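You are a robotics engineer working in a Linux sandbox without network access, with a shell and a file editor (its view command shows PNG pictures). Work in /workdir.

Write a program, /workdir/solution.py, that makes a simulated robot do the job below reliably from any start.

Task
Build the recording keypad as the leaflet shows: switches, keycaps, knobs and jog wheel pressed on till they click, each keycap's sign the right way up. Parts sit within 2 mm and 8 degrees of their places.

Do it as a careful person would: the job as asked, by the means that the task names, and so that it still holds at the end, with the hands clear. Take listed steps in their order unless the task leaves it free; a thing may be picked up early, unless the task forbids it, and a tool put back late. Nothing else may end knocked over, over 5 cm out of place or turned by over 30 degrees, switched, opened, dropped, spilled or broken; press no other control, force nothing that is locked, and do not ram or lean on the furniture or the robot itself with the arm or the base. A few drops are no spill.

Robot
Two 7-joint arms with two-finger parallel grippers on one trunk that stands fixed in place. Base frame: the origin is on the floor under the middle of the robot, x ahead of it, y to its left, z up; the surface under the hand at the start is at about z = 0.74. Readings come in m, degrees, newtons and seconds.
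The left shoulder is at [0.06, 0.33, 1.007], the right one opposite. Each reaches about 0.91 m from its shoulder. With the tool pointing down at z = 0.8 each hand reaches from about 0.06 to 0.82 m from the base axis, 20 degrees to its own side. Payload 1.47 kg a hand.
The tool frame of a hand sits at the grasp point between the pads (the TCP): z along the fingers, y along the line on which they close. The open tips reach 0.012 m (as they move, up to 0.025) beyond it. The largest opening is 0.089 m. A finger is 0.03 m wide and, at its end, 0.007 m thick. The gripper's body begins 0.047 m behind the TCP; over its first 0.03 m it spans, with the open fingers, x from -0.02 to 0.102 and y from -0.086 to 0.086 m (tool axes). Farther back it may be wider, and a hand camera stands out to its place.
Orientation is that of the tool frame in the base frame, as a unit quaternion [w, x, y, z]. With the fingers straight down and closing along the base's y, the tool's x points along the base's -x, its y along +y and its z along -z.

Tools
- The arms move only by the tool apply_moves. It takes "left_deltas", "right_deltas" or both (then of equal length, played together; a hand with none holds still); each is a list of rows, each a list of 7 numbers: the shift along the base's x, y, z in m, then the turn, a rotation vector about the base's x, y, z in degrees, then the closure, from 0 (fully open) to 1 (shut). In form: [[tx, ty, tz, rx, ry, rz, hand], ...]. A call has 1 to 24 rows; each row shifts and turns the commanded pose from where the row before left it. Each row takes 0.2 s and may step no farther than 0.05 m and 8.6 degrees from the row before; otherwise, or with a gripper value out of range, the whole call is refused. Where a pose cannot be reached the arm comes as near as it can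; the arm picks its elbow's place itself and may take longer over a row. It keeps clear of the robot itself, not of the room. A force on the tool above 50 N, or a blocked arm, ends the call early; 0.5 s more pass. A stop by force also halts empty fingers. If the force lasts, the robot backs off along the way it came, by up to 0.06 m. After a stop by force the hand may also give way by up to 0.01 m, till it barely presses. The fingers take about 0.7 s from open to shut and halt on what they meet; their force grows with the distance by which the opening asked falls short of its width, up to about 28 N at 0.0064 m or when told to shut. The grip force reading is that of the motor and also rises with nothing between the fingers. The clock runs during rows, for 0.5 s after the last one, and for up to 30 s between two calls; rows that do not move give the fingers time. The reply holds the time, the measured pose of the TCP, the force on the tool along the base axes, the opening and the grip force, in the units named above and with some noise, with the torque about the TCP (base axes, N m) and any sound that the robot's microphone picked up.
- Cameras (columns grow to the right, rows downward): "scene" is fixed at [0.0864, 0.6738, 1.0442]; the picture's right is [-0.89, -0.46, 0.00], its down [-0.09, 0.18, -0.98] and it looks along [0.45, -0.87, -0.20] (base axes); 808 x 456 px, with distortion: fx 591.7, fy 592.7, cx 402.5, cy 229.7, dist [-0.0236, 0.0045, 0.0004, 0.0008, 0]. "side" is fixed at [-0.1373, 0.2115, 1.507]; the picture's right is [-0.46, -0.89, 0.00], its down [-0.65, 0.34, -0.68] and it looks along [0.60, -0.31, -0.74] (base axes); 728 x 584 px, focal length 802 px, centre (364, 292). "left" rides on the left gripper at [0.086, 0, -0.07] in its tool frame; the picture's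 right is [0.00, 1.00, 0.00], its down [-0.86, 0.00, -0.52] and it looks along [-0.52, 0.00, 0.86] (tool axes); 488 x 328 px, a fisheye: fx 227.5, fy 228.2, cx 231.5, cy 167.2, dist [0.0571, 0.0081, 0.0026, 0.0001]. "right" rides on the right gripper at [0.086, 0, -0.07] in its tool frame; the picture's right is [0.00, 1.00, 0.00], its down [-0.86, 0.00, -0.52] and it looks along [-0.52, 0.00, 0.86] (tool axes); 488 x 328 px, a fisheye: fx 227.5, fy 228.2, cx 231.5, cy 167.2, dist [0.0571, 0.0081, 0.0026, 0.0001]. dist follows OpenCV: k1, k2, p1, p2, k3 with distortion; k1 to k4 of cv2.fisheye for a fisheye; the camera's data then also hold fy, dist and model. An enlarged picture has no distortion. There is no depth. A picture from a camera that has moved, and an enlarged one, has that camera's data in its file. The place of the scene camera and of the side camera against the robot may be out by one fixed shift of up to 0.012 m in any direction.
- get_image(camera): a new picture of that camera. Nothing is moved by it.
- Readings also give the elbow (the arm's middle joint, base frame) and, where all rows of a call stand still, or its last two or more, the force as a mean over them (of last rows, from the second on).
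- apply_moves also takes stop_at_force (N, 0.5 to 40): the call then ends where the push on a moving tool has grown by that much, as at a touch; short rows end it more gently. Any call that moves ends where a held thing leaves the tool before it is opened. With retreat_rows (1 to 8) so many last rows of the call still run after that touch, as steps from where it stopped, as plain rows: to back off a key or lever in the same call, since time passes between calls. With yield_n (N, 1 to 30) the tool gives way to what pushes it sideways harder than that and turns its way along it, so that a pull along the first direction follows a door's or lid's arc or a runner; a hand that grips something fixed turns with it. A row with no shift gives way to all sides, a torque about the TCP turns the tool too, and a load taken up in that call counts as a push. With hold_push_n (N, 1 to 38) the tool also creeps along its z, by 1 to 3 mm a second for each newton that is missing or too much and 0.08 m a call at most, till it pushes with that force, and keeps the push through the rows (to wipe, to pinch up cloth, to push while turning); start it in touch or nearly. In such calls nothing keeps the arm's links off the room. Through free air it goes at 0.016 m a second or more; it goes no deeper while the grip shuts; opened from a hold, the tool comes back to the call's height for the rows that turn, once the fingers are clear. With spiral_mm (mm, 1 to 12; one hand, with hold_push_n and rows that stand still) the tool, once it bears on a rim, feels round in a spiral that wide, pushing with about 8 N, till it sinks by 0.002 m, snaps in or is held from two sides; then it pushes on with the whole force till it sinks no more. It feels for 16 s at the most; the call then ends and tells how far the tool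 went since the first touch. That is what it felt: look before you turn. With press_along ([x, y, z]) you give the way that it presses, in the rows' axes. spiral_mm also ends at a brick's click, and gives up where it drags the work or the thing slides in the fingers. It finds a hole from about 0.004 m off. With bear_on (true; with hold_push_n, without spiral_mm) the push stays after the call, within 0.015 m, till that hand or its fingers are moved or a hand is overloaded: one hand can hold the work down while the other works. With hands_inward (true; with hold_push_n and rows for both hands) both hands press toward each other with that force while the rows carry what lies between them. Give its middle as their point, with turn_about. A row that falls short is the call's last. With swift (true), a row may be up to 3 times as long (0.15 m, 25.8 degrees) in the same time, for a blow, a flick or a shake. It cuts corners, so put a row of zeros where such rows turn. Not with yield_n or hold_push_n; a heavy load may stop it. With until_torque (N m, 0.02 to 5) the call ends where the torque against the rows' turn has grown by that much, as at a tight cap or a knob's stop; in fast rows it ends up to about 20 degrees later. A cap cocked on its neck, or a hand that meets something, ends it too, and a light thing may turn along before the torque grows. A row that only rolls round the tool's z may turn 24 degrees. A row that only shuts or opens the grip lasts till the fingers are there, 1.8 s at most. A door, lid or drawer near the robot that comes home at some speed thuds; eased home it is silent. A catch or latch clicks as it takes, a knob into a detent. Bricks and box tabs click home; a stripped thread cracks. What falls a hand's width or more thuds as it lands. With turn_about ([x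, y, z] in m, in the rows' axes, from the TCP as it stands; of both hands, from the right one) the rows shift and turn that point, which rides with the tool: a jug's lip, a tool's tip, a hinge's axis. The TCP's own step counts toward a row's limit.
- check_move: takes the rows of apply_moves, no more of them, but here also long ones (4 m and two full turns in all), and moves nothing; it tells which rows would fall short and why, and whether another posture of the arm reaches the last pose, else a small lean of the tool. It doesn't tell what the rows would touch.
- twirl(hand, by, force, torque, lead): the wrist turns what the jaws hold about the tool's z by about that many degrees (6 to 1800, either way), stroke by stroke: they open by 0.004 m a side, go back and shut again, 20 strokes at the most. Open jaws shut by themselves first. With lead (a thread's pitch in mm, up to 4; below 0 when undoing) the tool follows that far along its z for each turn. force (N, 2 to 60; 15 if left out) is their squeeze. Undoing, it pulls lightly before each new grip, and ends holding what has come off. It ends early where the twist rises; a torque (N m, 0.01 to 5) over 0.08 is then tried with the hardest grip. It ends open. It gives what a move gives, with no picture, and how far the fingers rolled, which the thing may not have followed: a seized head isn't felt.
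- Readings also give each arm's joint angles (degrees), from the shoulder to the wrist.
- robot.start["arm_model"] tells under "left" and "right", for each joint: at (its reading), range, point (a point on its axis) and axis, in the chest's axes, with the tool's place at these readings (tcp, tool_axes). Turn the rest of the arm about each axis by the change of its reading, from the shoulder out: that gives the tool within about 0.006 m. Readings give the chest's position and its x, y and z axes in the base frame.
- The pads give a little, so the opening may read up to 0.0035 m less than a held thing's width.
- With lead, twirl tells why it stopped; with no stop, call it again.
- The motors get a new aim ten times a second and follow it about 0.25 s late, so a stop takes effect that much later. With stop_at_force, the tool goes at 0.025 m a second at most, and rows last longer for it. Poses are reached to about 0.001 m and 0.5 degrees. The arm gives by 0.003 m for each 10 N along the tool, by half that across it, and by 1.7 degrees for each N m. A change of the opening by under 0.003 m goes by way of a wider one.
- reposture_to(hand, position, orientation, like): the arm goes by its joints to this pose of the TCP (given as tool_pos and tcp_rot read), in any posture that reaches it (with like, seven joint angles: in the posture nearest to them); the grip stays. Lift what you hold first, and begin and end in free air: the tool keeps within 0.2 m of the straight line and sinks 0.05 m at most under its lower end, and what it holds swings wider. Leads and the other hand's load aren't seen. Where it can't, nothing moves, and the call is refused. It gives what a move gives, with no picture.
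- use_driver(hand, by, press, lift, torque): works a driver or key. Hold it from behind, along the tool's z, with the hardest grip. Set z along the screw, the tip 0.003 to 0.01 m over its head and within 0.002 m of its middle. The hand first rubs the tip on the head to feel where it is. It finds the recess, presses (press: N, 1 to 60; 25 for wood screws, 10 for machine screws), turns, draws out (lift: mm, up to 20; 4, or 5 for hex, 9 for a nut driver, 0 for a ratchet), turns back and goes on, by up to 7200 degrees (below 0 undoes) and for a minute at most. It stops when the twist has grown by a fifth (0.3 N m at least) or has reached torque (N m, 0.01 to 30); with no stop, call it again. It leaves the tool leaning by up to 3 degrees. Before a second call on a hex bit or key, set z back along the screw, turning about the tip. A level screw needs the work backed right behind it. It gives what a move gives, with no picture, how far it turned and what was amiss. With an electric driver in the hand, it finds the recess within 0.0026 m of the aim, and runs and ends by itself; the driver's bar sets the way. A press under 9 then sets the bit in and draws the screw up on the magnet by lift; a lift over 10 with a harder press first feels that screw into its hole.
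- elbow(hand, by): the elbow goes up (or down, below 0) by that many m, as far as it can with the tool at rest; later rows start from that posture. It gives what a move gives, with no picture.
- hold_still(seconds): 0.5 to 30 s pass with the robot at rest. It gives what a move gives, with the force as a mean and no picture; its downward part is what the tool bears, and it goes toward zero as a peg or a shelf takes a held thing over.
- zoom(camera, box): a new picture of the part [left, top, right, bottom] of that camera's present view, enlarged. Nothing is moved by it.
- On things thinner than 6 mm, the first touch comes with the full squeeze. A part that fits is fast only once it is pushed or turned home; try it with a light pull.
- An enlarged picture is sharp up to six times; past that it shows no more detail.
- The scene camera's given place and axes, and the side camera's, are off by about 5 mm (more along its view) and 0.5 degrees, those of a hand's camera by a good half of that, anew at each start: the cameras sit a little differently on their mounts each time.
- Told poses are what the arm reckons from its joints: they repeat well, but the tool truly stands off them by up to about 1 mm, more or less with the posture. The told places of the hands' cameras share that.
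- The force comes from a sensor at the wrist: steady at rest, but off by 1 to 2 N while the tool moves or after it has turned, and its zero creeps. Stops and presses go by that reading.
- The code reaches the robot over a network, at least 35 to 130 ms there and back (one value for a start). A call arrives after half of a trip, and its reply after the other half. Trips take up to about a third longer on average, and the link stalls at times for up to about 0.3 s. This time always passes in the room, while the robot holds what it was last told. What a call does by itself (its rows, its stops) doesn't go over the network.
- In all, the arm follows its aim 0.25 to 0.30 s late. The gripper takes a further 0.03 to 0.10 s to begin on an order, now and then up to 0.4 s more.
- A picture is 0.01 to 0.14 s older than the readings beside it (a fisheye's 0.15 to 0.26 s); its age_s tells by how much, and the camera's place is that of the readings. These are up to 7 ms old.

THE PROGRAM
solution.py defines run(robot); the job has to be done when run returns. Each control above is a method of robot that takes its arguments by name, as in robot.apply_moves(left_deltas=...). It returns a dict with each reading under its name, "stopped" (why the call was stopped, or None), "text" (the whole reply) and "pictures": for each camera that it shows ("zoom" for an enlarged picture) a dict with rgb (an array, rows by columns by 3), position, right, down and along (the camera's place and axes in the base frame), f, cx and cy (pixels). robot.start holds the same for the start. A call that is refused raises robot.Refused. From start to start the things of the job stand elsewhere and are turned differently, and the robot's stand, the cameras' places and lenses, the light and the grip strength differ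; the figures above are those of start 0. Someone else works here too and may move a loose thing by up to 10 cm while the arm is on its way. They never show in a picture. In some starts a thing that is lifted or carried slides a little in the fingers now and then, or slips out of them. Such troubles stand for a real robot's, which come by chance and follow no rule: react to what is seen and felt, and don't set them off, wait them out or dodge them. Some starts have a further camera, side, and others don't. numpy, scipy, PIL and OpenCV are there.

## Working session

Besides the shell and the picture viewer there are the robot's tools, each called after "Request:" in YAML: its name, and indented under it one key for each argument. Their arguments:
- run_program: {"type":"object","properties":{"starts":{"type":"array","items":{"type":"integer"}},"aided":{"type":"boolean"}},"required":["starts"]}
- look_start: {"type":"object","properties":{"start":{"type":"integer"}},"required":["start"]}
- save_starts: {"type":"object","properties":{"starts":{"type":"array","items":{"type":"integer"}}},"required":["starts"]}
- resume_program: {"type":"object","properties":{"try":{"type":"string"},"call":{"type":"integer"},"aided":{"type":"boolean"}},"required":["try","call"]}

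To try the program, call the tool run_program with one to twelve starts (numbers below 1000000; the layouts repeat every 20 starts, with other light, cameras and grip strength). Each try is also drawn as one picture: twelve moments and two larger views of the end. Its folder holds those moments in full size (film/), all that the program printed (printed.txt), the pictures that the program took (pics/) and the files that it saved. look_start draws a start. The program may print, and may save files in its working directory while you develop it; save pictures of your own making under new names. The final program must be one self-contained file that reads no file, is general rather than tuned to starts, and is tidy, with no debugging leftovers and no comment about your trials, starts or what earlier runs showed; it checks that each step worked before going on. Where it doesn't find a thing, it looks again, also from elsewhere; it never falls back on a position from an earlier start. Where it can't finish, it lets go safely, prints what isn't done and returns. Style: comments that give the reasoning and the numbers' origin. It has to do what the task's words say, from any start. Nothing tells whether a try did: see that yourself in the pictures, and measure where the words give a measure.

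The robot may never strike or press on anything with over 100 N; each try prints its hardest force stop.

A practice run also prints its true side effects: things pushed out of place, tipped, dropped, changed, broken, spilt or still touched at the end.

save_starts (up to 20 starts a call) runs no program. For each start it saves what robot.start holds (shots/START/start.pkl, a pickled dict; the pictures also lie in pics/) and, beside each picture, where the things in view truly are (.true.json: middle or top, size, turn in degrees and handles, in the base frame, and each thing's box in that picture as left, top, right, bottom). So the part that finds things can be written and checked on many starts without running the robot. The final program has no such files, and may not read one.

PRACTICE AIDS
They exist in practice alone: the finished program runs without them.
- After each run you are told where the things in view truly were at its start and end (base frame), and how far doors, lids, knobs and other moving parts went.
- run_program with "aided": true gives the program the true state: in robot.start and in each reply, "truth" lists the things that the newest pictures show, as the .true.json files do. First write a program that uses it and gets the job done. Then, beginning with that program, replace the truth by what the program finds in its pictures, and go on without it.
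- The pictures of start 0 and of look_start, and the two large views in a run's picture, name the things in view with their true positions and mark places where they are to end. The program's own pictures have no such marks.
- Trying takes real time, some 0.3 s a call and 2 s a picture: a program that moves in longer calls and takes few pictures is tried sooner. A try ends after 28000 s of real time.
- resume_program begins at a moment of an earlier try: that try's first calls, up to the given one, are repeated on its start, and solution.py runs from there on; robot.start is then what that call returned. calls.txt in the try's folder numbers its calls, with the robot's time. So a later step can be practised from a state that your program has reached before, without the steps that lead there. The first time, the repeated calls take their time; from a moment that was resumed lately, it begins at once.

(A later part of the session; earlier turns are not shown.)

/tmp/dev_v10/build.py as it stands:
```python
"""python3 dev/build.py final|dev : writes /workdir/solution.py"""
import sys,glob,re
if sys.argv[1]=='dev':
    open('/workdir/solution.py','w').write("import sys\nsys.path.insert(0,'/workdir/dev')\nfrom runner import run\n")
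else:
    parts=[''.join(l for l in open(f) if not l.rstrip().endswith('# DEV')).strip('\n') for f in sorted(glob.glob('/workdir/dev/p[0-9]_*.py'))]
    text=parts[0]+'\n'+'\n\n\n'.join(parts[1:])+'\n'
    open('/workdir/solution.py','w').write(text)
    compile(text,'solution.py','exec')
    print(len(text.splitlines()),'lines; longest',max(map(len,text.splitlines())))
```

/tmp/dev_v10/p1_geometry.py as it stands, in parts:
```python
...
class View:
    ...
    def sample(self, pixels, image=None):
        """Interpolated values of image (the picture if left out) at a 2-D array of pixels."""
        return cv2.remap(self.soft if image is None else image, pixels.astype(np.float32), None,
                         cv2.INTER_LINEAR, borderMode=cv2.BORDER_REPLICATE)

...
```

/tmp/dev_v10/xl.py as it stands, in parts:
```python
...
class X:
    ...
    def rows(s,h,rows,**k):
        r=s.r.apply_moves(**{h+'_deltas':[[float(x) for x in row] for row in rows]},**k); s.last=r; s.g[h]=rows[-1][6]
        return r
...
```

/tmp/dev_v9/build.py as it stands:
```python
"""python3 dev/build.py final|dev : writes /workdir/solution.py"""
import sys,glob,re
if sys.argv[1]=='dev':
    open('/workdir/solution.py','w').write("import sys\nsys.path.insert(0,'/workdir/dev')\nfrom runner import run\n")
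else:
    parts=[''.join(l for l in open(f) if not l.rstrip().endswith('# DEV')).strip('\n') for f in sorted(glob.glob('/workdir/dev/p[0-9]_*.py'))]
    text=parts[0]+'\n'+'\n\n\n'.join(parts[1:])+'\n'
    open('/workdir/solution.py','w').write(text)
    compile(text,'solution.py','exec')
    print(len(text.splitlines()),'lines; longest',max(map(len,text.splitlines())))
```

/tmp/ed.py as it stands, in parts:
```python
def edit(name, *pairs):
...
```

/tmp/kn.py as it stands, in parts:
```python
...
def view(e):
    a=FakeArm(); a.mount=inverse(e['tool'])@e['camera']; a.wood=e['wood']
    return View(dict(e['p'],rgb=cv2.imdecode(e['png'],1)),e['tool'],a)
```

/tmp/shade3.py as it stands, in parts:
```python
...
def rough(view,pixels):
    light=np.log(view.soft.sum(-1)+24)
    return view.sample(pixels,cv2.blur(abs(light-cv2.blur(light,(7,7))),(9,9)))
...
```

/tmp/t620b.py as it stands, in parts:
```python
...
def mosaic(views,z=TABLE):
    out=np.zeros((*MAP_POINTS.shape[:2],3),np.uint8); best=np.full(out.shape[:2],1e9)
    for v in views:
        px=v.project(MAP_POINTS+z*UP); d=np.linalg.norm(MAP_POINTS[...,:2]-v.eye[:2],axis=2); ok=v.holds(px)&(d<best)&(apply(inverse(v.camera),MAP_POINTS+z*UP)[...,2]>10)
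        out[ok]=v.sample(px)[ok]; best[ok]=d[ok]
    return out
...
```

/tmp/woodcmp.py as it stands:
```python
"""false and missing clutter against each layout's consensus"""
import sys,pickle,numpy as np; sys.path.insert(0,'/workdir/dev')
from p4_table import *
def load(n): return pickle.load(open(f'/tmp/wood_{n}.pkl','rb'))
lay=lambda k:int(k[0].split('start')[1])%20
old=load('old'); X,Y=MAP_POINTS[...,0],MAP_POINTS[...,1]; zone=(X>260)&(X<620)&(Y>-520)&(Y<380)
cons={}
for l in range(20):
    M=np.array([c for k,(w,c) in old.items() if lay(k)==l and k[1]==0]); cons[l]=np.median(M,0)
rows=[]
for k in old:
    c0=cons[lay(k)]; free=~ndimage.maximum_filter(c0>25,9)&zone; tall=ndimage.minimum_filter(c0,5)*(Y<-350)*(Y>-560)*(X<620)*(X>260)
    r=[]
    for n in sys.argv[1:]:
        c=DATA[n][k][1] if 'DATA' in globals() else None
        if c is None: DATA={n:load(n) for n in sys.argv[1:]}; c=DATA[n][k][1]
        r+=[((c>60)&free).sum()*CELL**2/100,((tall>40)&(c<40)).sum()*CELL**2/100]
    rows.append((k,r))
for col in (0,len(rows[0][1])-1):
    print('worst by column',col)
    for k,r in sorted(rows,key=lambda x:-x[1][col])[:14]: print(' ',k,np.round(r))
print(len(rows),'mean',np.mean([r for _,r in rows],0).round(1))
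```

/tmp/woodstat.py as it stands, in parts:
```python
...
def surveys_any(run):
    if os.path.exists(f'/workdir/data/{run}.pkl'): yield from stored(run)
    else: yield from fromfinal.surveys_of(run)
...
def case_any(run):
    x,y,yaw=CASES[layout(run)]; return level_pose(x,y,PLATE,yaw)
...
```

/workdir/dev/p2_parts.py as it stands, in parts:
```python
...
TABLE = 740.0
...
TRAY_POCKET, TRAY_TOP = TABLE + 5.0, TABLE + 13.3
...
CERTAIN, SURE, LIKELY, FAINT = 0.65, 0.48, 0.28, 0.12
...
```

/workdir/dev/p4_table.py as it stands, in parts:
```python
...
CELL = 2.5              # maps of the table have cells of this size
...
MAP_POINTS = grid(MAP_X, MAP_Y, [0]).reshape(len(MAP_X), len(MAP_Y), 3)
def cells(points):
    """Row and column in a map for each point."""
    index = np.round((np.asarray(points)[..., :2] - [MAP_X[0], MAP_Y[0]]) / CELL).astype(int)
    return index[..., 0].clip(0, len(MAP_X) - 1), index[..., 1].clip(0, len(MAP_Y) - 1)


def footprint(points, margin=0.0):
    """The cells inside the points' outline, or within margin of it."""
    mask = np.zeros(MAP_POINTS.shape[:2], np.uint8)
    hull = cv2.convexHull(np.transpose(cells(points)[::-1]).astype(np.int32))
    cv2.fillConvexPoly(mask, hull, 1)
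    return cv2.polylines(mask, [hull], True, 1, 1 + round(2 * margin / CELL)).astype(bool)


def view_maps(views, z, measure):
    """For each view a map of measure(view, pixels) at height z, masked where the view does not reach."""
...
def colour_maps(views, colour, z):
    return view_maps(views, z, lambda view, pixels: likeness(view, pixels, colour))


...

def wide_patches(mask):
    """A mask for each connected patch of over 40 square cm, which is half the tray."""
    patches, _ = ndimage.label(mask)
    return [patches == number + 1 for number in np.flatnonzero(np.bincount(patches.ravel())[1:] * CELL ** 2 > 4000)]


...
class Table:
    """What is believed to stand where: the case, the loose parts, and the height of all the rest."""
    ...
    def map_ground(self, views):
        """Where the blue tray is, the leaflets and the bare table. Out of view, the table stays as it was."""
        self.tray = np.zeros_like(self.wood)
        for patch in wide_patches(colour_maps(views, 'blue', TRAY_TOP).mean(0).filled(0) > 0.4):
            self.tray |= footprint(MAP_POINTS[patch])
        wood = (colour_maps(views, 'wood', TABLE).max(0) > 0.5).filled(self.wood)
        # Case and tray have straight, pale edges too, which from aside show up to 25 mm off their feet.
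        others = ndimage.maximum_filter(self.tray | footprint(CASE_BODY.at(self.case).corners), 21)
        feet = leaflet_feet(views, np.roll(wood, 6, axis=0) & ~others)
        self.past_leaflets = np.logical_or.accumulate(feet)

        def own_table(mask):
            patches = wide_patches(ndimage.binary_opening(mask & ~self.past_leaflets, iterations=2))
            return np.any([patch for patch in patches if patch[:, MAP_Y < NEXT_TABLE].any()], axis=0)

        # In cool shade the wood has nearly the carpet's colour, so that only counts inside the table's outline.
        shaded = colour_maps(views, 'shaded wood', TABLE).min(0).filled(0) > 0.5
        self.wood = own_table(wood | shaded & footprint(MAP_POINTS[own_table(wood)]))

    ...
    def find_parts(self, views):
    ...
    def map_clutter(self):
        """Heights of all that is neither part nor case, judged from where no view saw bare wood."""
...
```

View /workdir/view/v.png

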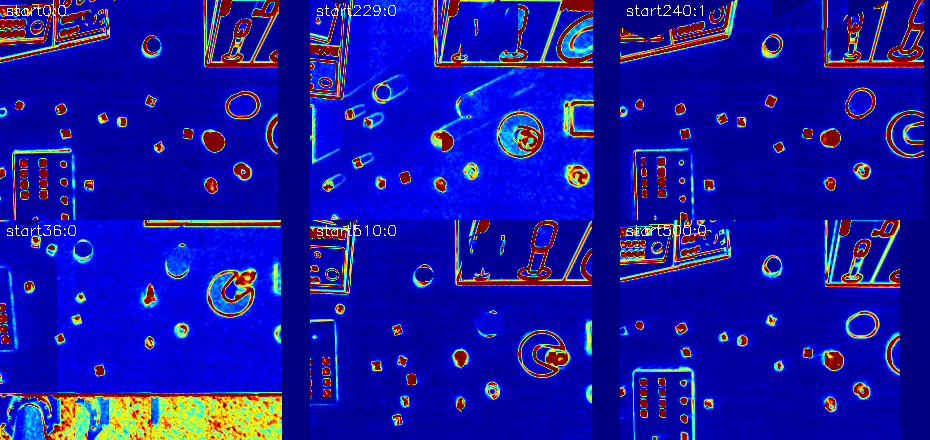

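```bash
cd /workdir; python3 - <<'E'
import sys; sys.path.insert(0,'/tmp')
from ed import edit
edit('p4_table.py',
('''def wide_patches(mask):
    """A mask for each connected patch of over 40 square cm, which is half the tray."""
    patches, _ = ndimage.label(mask)
    return [patches == number + 1 for number in np.flatnonzero(np.bincount(patches.ravel())[1:] * CELL ** 2 > 4000)]
''','''def ripple(view, pixels):
    """How much the log brightness wavers within a few mm: by 0.01 on wood, by 0.03 and more on a mesh."""
    light = np.log(view.soft.sum(-1) + 24)
    return view.sample(pixels, cv2.blur(abs(light - cv2.blur(light, (7, 7))), (9, 9)))


def wide_patches(mask, area):
    """A mask for each connected patch of over area square mm."""
    patches, _ = ndimage.label(mask)
    return [patches == number + 1 for number in np.flatnonzero(np.bincount(patches.ravel())[1:] * CELL ** 2 > area)]
'''),
("""        for patch in wide_patches(colour_maps(views, 'blue', TRAY_TOP).mean(0).filled(0) > 0.4):
""","""        # The tray shows 84 square cm or more of blue, the microphone's tall windscreen up to 46.
        for patch in wide_patches(colour_maps(views, 'blue', TRAY_TOP).mean(0).filled(0) > 0.4, 6200):
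"""),
("""        self.past_leaflets = np.logical_or.accumulate(feet)
""","""        self.past_leaflets = np.logical_or.accumulate(feet)
        # The microphone's mesh head mirrors the wood. Mere edges ripple too, but in strips under 10 mm wide.
        mesh = ndimage.binary_erosion(view_maps(views, TABLE, ripple).min(0).filled(0) > 0.025, iterations=2)
"""),
("wide_patches(ndimage.binary_opening(mask & ~self.past_leaflets, iterations=2))",
 "wide_patches(ndimage.binary_opening(mask & ~self.past_leaflets & ~mesh, iterations=2), 4000)"))
E
timeout 500 python3 /tmp/woodstat.py new; cat > /tmp/shade4.py <<'E'
import pickle,numpy as np,sys
sys.path.insert(0,'/workdir/dev')
from p4_table import *
R=pickle.load(open('/tmp/rough.pkl','rb')); D={n:pickle.load(open(f'/tmp/wood_{n}.pkl','rb')) for n in ('old','new')}
lay=lambda k:int(k[0].split('start')[1])%20
X,Y=MAP_POINTS[...,0],MAP_POINTS[...,1]; res={n:[] for n in D}; foam={n:[] for n in D}
for l in range(20):
    ks=[k for k in R if lay(k)==l and k in D['old']]
    m=ndimage.uniform_filter(np.median([R[k][1].clip(0,80) for k in ks],0),13)*((Y<-250)&(Y>-520)&(X>380)&(X<560))
    p=np.unravel_index(m.argmax(),m.shape); disc=np.hypot(X-X[p],Y-Y[p])<15
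    for n in D: res[n]+=[(np.median(D[n][k][1][disc]),k) for k in ks]
    for k in ks:
        for q in R[k][0]:
            if q[2][1]<0:
                for n in D: foam[n].append(D[n][k][1][cells(q[2])])
for n in D:
    h=np.array([v for v,_ in res[n]]); print(n,'mesh height pct',np.percentile(h,[0,2,5,10,25,50,100]),'under 45:',(h<45).sum(),[(v,k) for v,k in sorted(res[n])[:4]],'foam',np.min(foam[n]),np.max(foam[n]))
E
timeout 100 python3 /tmp/shade4.py; timeout 100 python3 /tmp/woodcmp.py old new | sed -n '1,6p;$p'
```

```text
171
old mesh height pct [  0.    0.    0.    0.   41.5  60.  200. ] under 45: 51 [(np.float64(0.0), ('011_start8', 0)), (np.float64(0.0), ('012_start1', 0)), (np.float64(0.0), ('012_start1', 1)), (np.float64(0.0), ('012_start20', 1))] foam 13 13
new mesh height pct [  0.   0.   0.  40.  58.  67. 116.] under 45: 28 [(np.float64(0.0), ('012_start1', 0)), (np.float64(0.0), ('012_start1', 1)), (np.float64(0.0), ('013_start16', 0)), (np.float64(0.0), ('015_start16', 0))] foam 110 127
worst by column 0
  ('028_start620', 0) [215.   0.   0.   0.]
  ('028_start620', 1) [147.   0.   1.   1.]
  ('020_start213', 0) [63.  0. 64.  0.]
  ('026_start442', 1) [43.  2.  3.  0.]
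  ('026_start415', 0) [37.  0.  2.  0.]
171 mean [4.4 1.  0.9 0.7]
```

```bash
cd /workdir; cat >> /tmp/shade4.py <<'E'
print([(k[0][4:],k[1],int(v)) for v,k in sorted(res['new']) if v<45])
E
timeout 100 python3 /tmp/shade4.py | tail -1; cat > /tmp/shade5.py <<'E'
import sys; sys.path.insert(0,'/tmp')
from woodstat import *
b=pickle.load(open('/tmp/wood_new.pkl','rb')); rows=[]
for arg in sys.argv[1:]:
    run,j=arg.split(':'); j=int(j); views=list(surveys_any(run))[j]
    win=np.s_[cells([400,-460])[0]:cells([600,0])[0],cells([400,-460])[1]:cells([0,-240])[1]]
    wood=np.unpackbits(b[run,j][0]).reshape(MAP_POINTS.shape[:2]).astype(bool); t=[]
    m=mosaic(views)[...,::-1].copy(); m[wood&~ndimage.binary_erosion(wood)]=(0,255,0); t.append(m[win])
    R=view_maps(views,TABLE,ripple); C=colour_maps(views,'wood',TABLE)
    for i in range(12):
        if R[i][win].count()>2000 and len(t)<4: t.append(np.dstack([C[i].filled(0)*255,C[i].filled(0)*0,R[i].filled(0)*5000]).clip(0,255).astype(np.uint8)[win])
    while len(t)<4: t.append(t[0]*0)
    t.append(cv2.applyColorMap((b[run,j][1].astype(int)*2).clip(0,255).astype(np.uint8),cv2.COLORMAP_JET)[win])
    rows.append(cv2.resize(np.hstack([x[::-1,::-1] for x in t]),None,fx=2.4,fy=2.4,interpolation=cv2.INTER_NEAREST)); cv2.putText(rows[-1],arg[4:],(5,15),0,0.5,(0,255,255),1)
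cv2.imwrite('/workdir/view/v.png',np.vstack(rows))
E
timeout 200 python3 /tmp/shade5.py 012_start1:0 012_start1:1 013_start16:0 028_start641:0
```

```text
[('start1', 0, 0), ('start1', 1, 0), ('start16', 0, 0), ('start16', 0, 0), ('start36', 0, 0), ('start36', 1, 0), ('start41', 0, 0), ('start101', 0, 0), ('start216', 0, 0), ('start221', 0, 0), ('start416', 0, 0), ('start421', 0, 0), ('start501', 0, 0), ('start516', 0, 0), ('start641', 0, 0), ('start16', 1, 36), ('start41', 1, 36), ('start8', 1, 40), ('start216', 1, 40), ('start416', 1, 40), ('start421', 1, 40), ('start501', 1, 40), ('start8', 0, 41), ('start224', 0, 41), ('start235', 0, 41), ('start214', 1, 42), ('start117', 0, 44), ('start517', 0, 44)]
```

View /workdir/view/v.png

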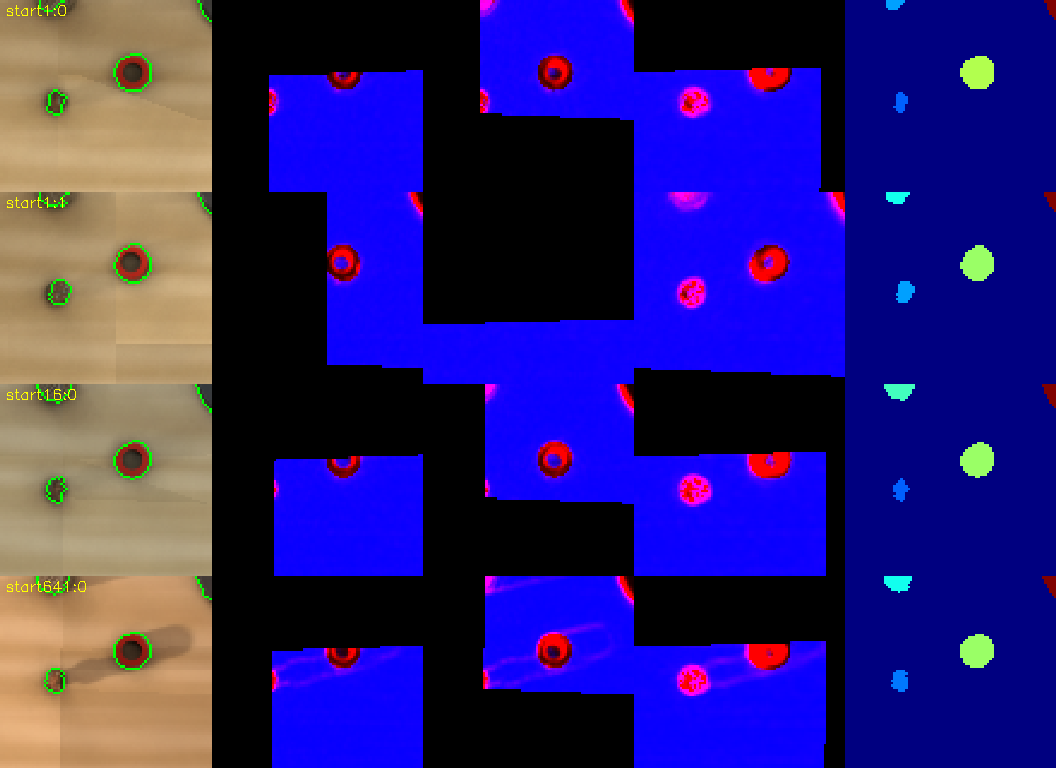

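```bash
cd /workdir; sed -i 's/(X>380)&(X<560))/(X>380)\&(X<(660 if l in (1,16) else 560))\&(X>(560 if l in (1,16) else 0))\&(Y>(-400 if l in (1,16) else -520)))/' /tmp/shade4.py; timeout 100 python3 /tmp/shade4.py | cut -c1-900; sed -i 's/cells(\[400,-460\])\[0\]:cells(\[600,0\])\[0\]/cells([500,-460])[0]:cells([680,0])[0]/' /tmp/shade5.py; timeout 200 python3 /tmp/shade5.py 012_start1:0 013_start16:0 026_start416:1
```

```text
old mesh height pct [  0.   0.   0.  30.  50.  60. 200.] under 45: 37 [(np.float64(0.0), ('011_start8', 0)), (np.float64(0.0), ('012_start1', 1)), (np.float64(0.0), ('012_start20', 1)), (np.float64(0.0), ('013_start13', 1))] foam 13 13
new mesh height pct [ 36.  41.  43.  50.  59.  67. 116.] under 45: 11 [(np.float64(36.0), ('012_start1', 0)), (np.float64(36.0), ('020_start221', 0)), (np.float64(40.0), ('011_start8', 1)), (np.float64(41.0), ('011_start8', 0))] foam 110 127
[('start1', 0, 36), ('start221', 0, 36), ('start8', 1, 40), ('start8', 0, 41), ('start36', 0, 41), ('start224', 0, 41), ('start235', 0, 41), ('start214', 1, 42), ('start421', 0, 42), ('start117', 0, 44), ('start517', 0, 44)]
```

View /workdir/view/v.png

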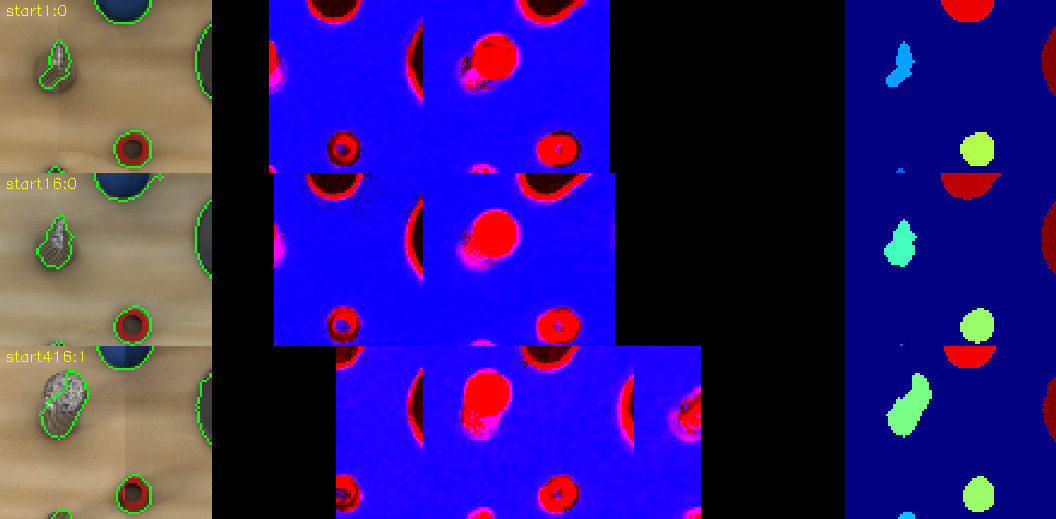

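```bash
cd /workdir; cat > /tmp/shade6.py <<'E'
import sys; sys.path.insert(0,sys.argv[1])
import p4_table,p5_plan
assert p4_table.__file__.startswith(sys.argv[1])
sys.path.insert(0,'/tmp')
from woodstat import *
out={}
runs=['028_start620','026_start415','026_start403','026_start442','027_start509','020_start213','015_start36','022_start229','026_start416','028_start517','026_start427','022_start260','027_start510','020_start211']
for run in runs:
    views=next(surveys_any(run)); T=Table(); T.case=case_any(run); T.map_ground(views); T.find_parts(views); T.map_clutter()
    near_parts=np.any([footprint(p.corners,30) for p in T.parts],0)&~T.tray
    print(run,len(T.parts),'likely',sum(p.score>LIKELY for p in T.parts),'fallen',sum(not p.upright for p in T.parts),'min',round(min(p.score for p in T.parts),2),'clutter near parts cm2 >0,>25:',round(((T.clutter>0)&near_parts).sum()/16),round(((T.clutter>25)&near_parts).sum()/16),flush=True)
E
(OMP_NUM_THREADS=1 OPENBLAS_NUM_THREADS=1 timeout 570 python3 /tmp/shade6.py /tmp/dev_v10 > /tmp/o1.txt 2>&1 &); OMP_NUM_THREADS=1 OPENBLAS_NUM_THREADS=1 timeout 570 python3 /tmp/shade6.py /workdir/dev > /tmp/o2.txt 2>&1; sleep 5; paste -d'\n' /tmp/o1.txt /tmp/o2.txt
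```

```text
028_start620 20 likely 20 fallen 0 min 0.44 clutter near parts cm2 >0,>25: 38 27
028_start620 20 likely 20 fallen 0 min 0.44 clutter near parts cm2 >0,>25: 2 1
026_start415 20 likely 20 fallen 0 min 0.44 clutter near parts cm2 >0,>25: 0 0
026_start415 20 likely 20 fallen 0 min 0.44 clutter near parts cm2 >0,>25: 0 0
026_start403 20 likely 20 fallen 0 min 0.43 clutter near parts cm2 >0,>25: 2 0
026_start403 20 likely 20 fallen 0 min 0.43 clutter near parts cm2 >0,>25: 0 0
026_start442 20 likely 20 fallen 0 min 0.48 clutter near parts cm2 >0,>25: 8 3
026_start442 20 likely 20 fallen 0 min 0.48 clutter near parts cm2 >0,>25: 5 2
027_start509 20 likely 20 fallen 0 min 0.43 clutter near parts cm2 >0,>25: 2 0
027_start509 20 likely 20 fallen 0 min 0.43 clutter near parts cm2 >0,>25: 2 0
020_start213 20 likely 20 fallen 0 min 0.37 clutter near parts cm2 >0,>25: 0 0
020_start213 20 likely 20 fallen 0 min 0.37 clutter near parts cm2 >0,>25: 0 0
015_start36 20 likely 20 fallen 0 min 0.44 clutter near parts cm2 >0,>25: 6 0
015_start36 20 likely 20 fallen 0 min 0.44 clutter near parts cm2 >0,>25: 6 0
022_start229 20 likely 20 fallen 0 min 0.38 clutter near parts cm2 >0,>25: 3 0
022_start229 20 likely 20 fallen 0 min 0.38 clutter near parts cm2 >0,>25: 3 0
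026_start416 20 likely 20 fallen 0 min 0.46 clutter near parts cm2 >0,>25: 5 0
026_start416 20 likely 20 fallen 0 min 0.46 clutter near parts cm2 >0,>25: 5 0
```

```bash
cd /workdir; sed -n '/def map_ground/,/def likely_places/p' dev/p4_table.py; python3 dev/build.py final; cp solution.py /tmp/solution_run029.py; cp -r dev /tmp/dev_v11; pkill -f shade6.py
```

```text
    def map_ground(self, views):
        """Where the blue tray is, the leaflets and the bare table. Out of view, the table stays as it was."""
        self.tray = np.zeros_like(self.wood)
        # The tray shows 84 square cm or more of blue, the microphone's tall windscreen up to 46.
        for patch in wide_patches(colour_maps(views, 'blue', TRAY_TOP).mean(0).filled(0) > 0.4, 6200):
            self.tray |= footprint(MAP_POINTS[patch])
        wood = (colour_maps(views, 'wood', TABLE).max(0) > 0.5).filled(self.wood)
        # Case and tray have straight, pale edges too, which from aside show up to 25 mm off their feet.
        others = ndimage.maximum_filter(self.tray | footprint(CASE_BODY.at(self.case).corners), 21)
        feet = leaflet_feet(views, np.roll(wood, 6, axis=0) & ~others)
        self.past_leaflets = np.logical_or.accumulate(feet)
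        # The microphone's mesh head mirrors the wood. Mere edges ripple too, but in strips under 10 mm wide.
        mesh = ndimage.binary_erosion(view_maps(views, TABLE, ripple).min(0).filled(0) > 0.025, iterations=2)

        def own_table(mask):
            patches = wide_patches(ndimage.binary_opening(mask & ~self.past_leaflets & ~mesh, iterations=2), 4000)
            return np.any([patch for patch in patches if patch[:, MAP_Y < NEXT_TABLE].any()], axis=0)

        # In cool shade the wood has nearly the carpet's colour, so that only counts inside the table's outline.
        shaded = colour_maps(views, 'shaded wood', TABLE).min(0).filled(0) > 0.5
        self.wood = own_table(wood | shaded & footprint(MAP_POINTS[own_table(wood)]))

    def likely_places(self, kind, views):
1777 lines; longest 120
```

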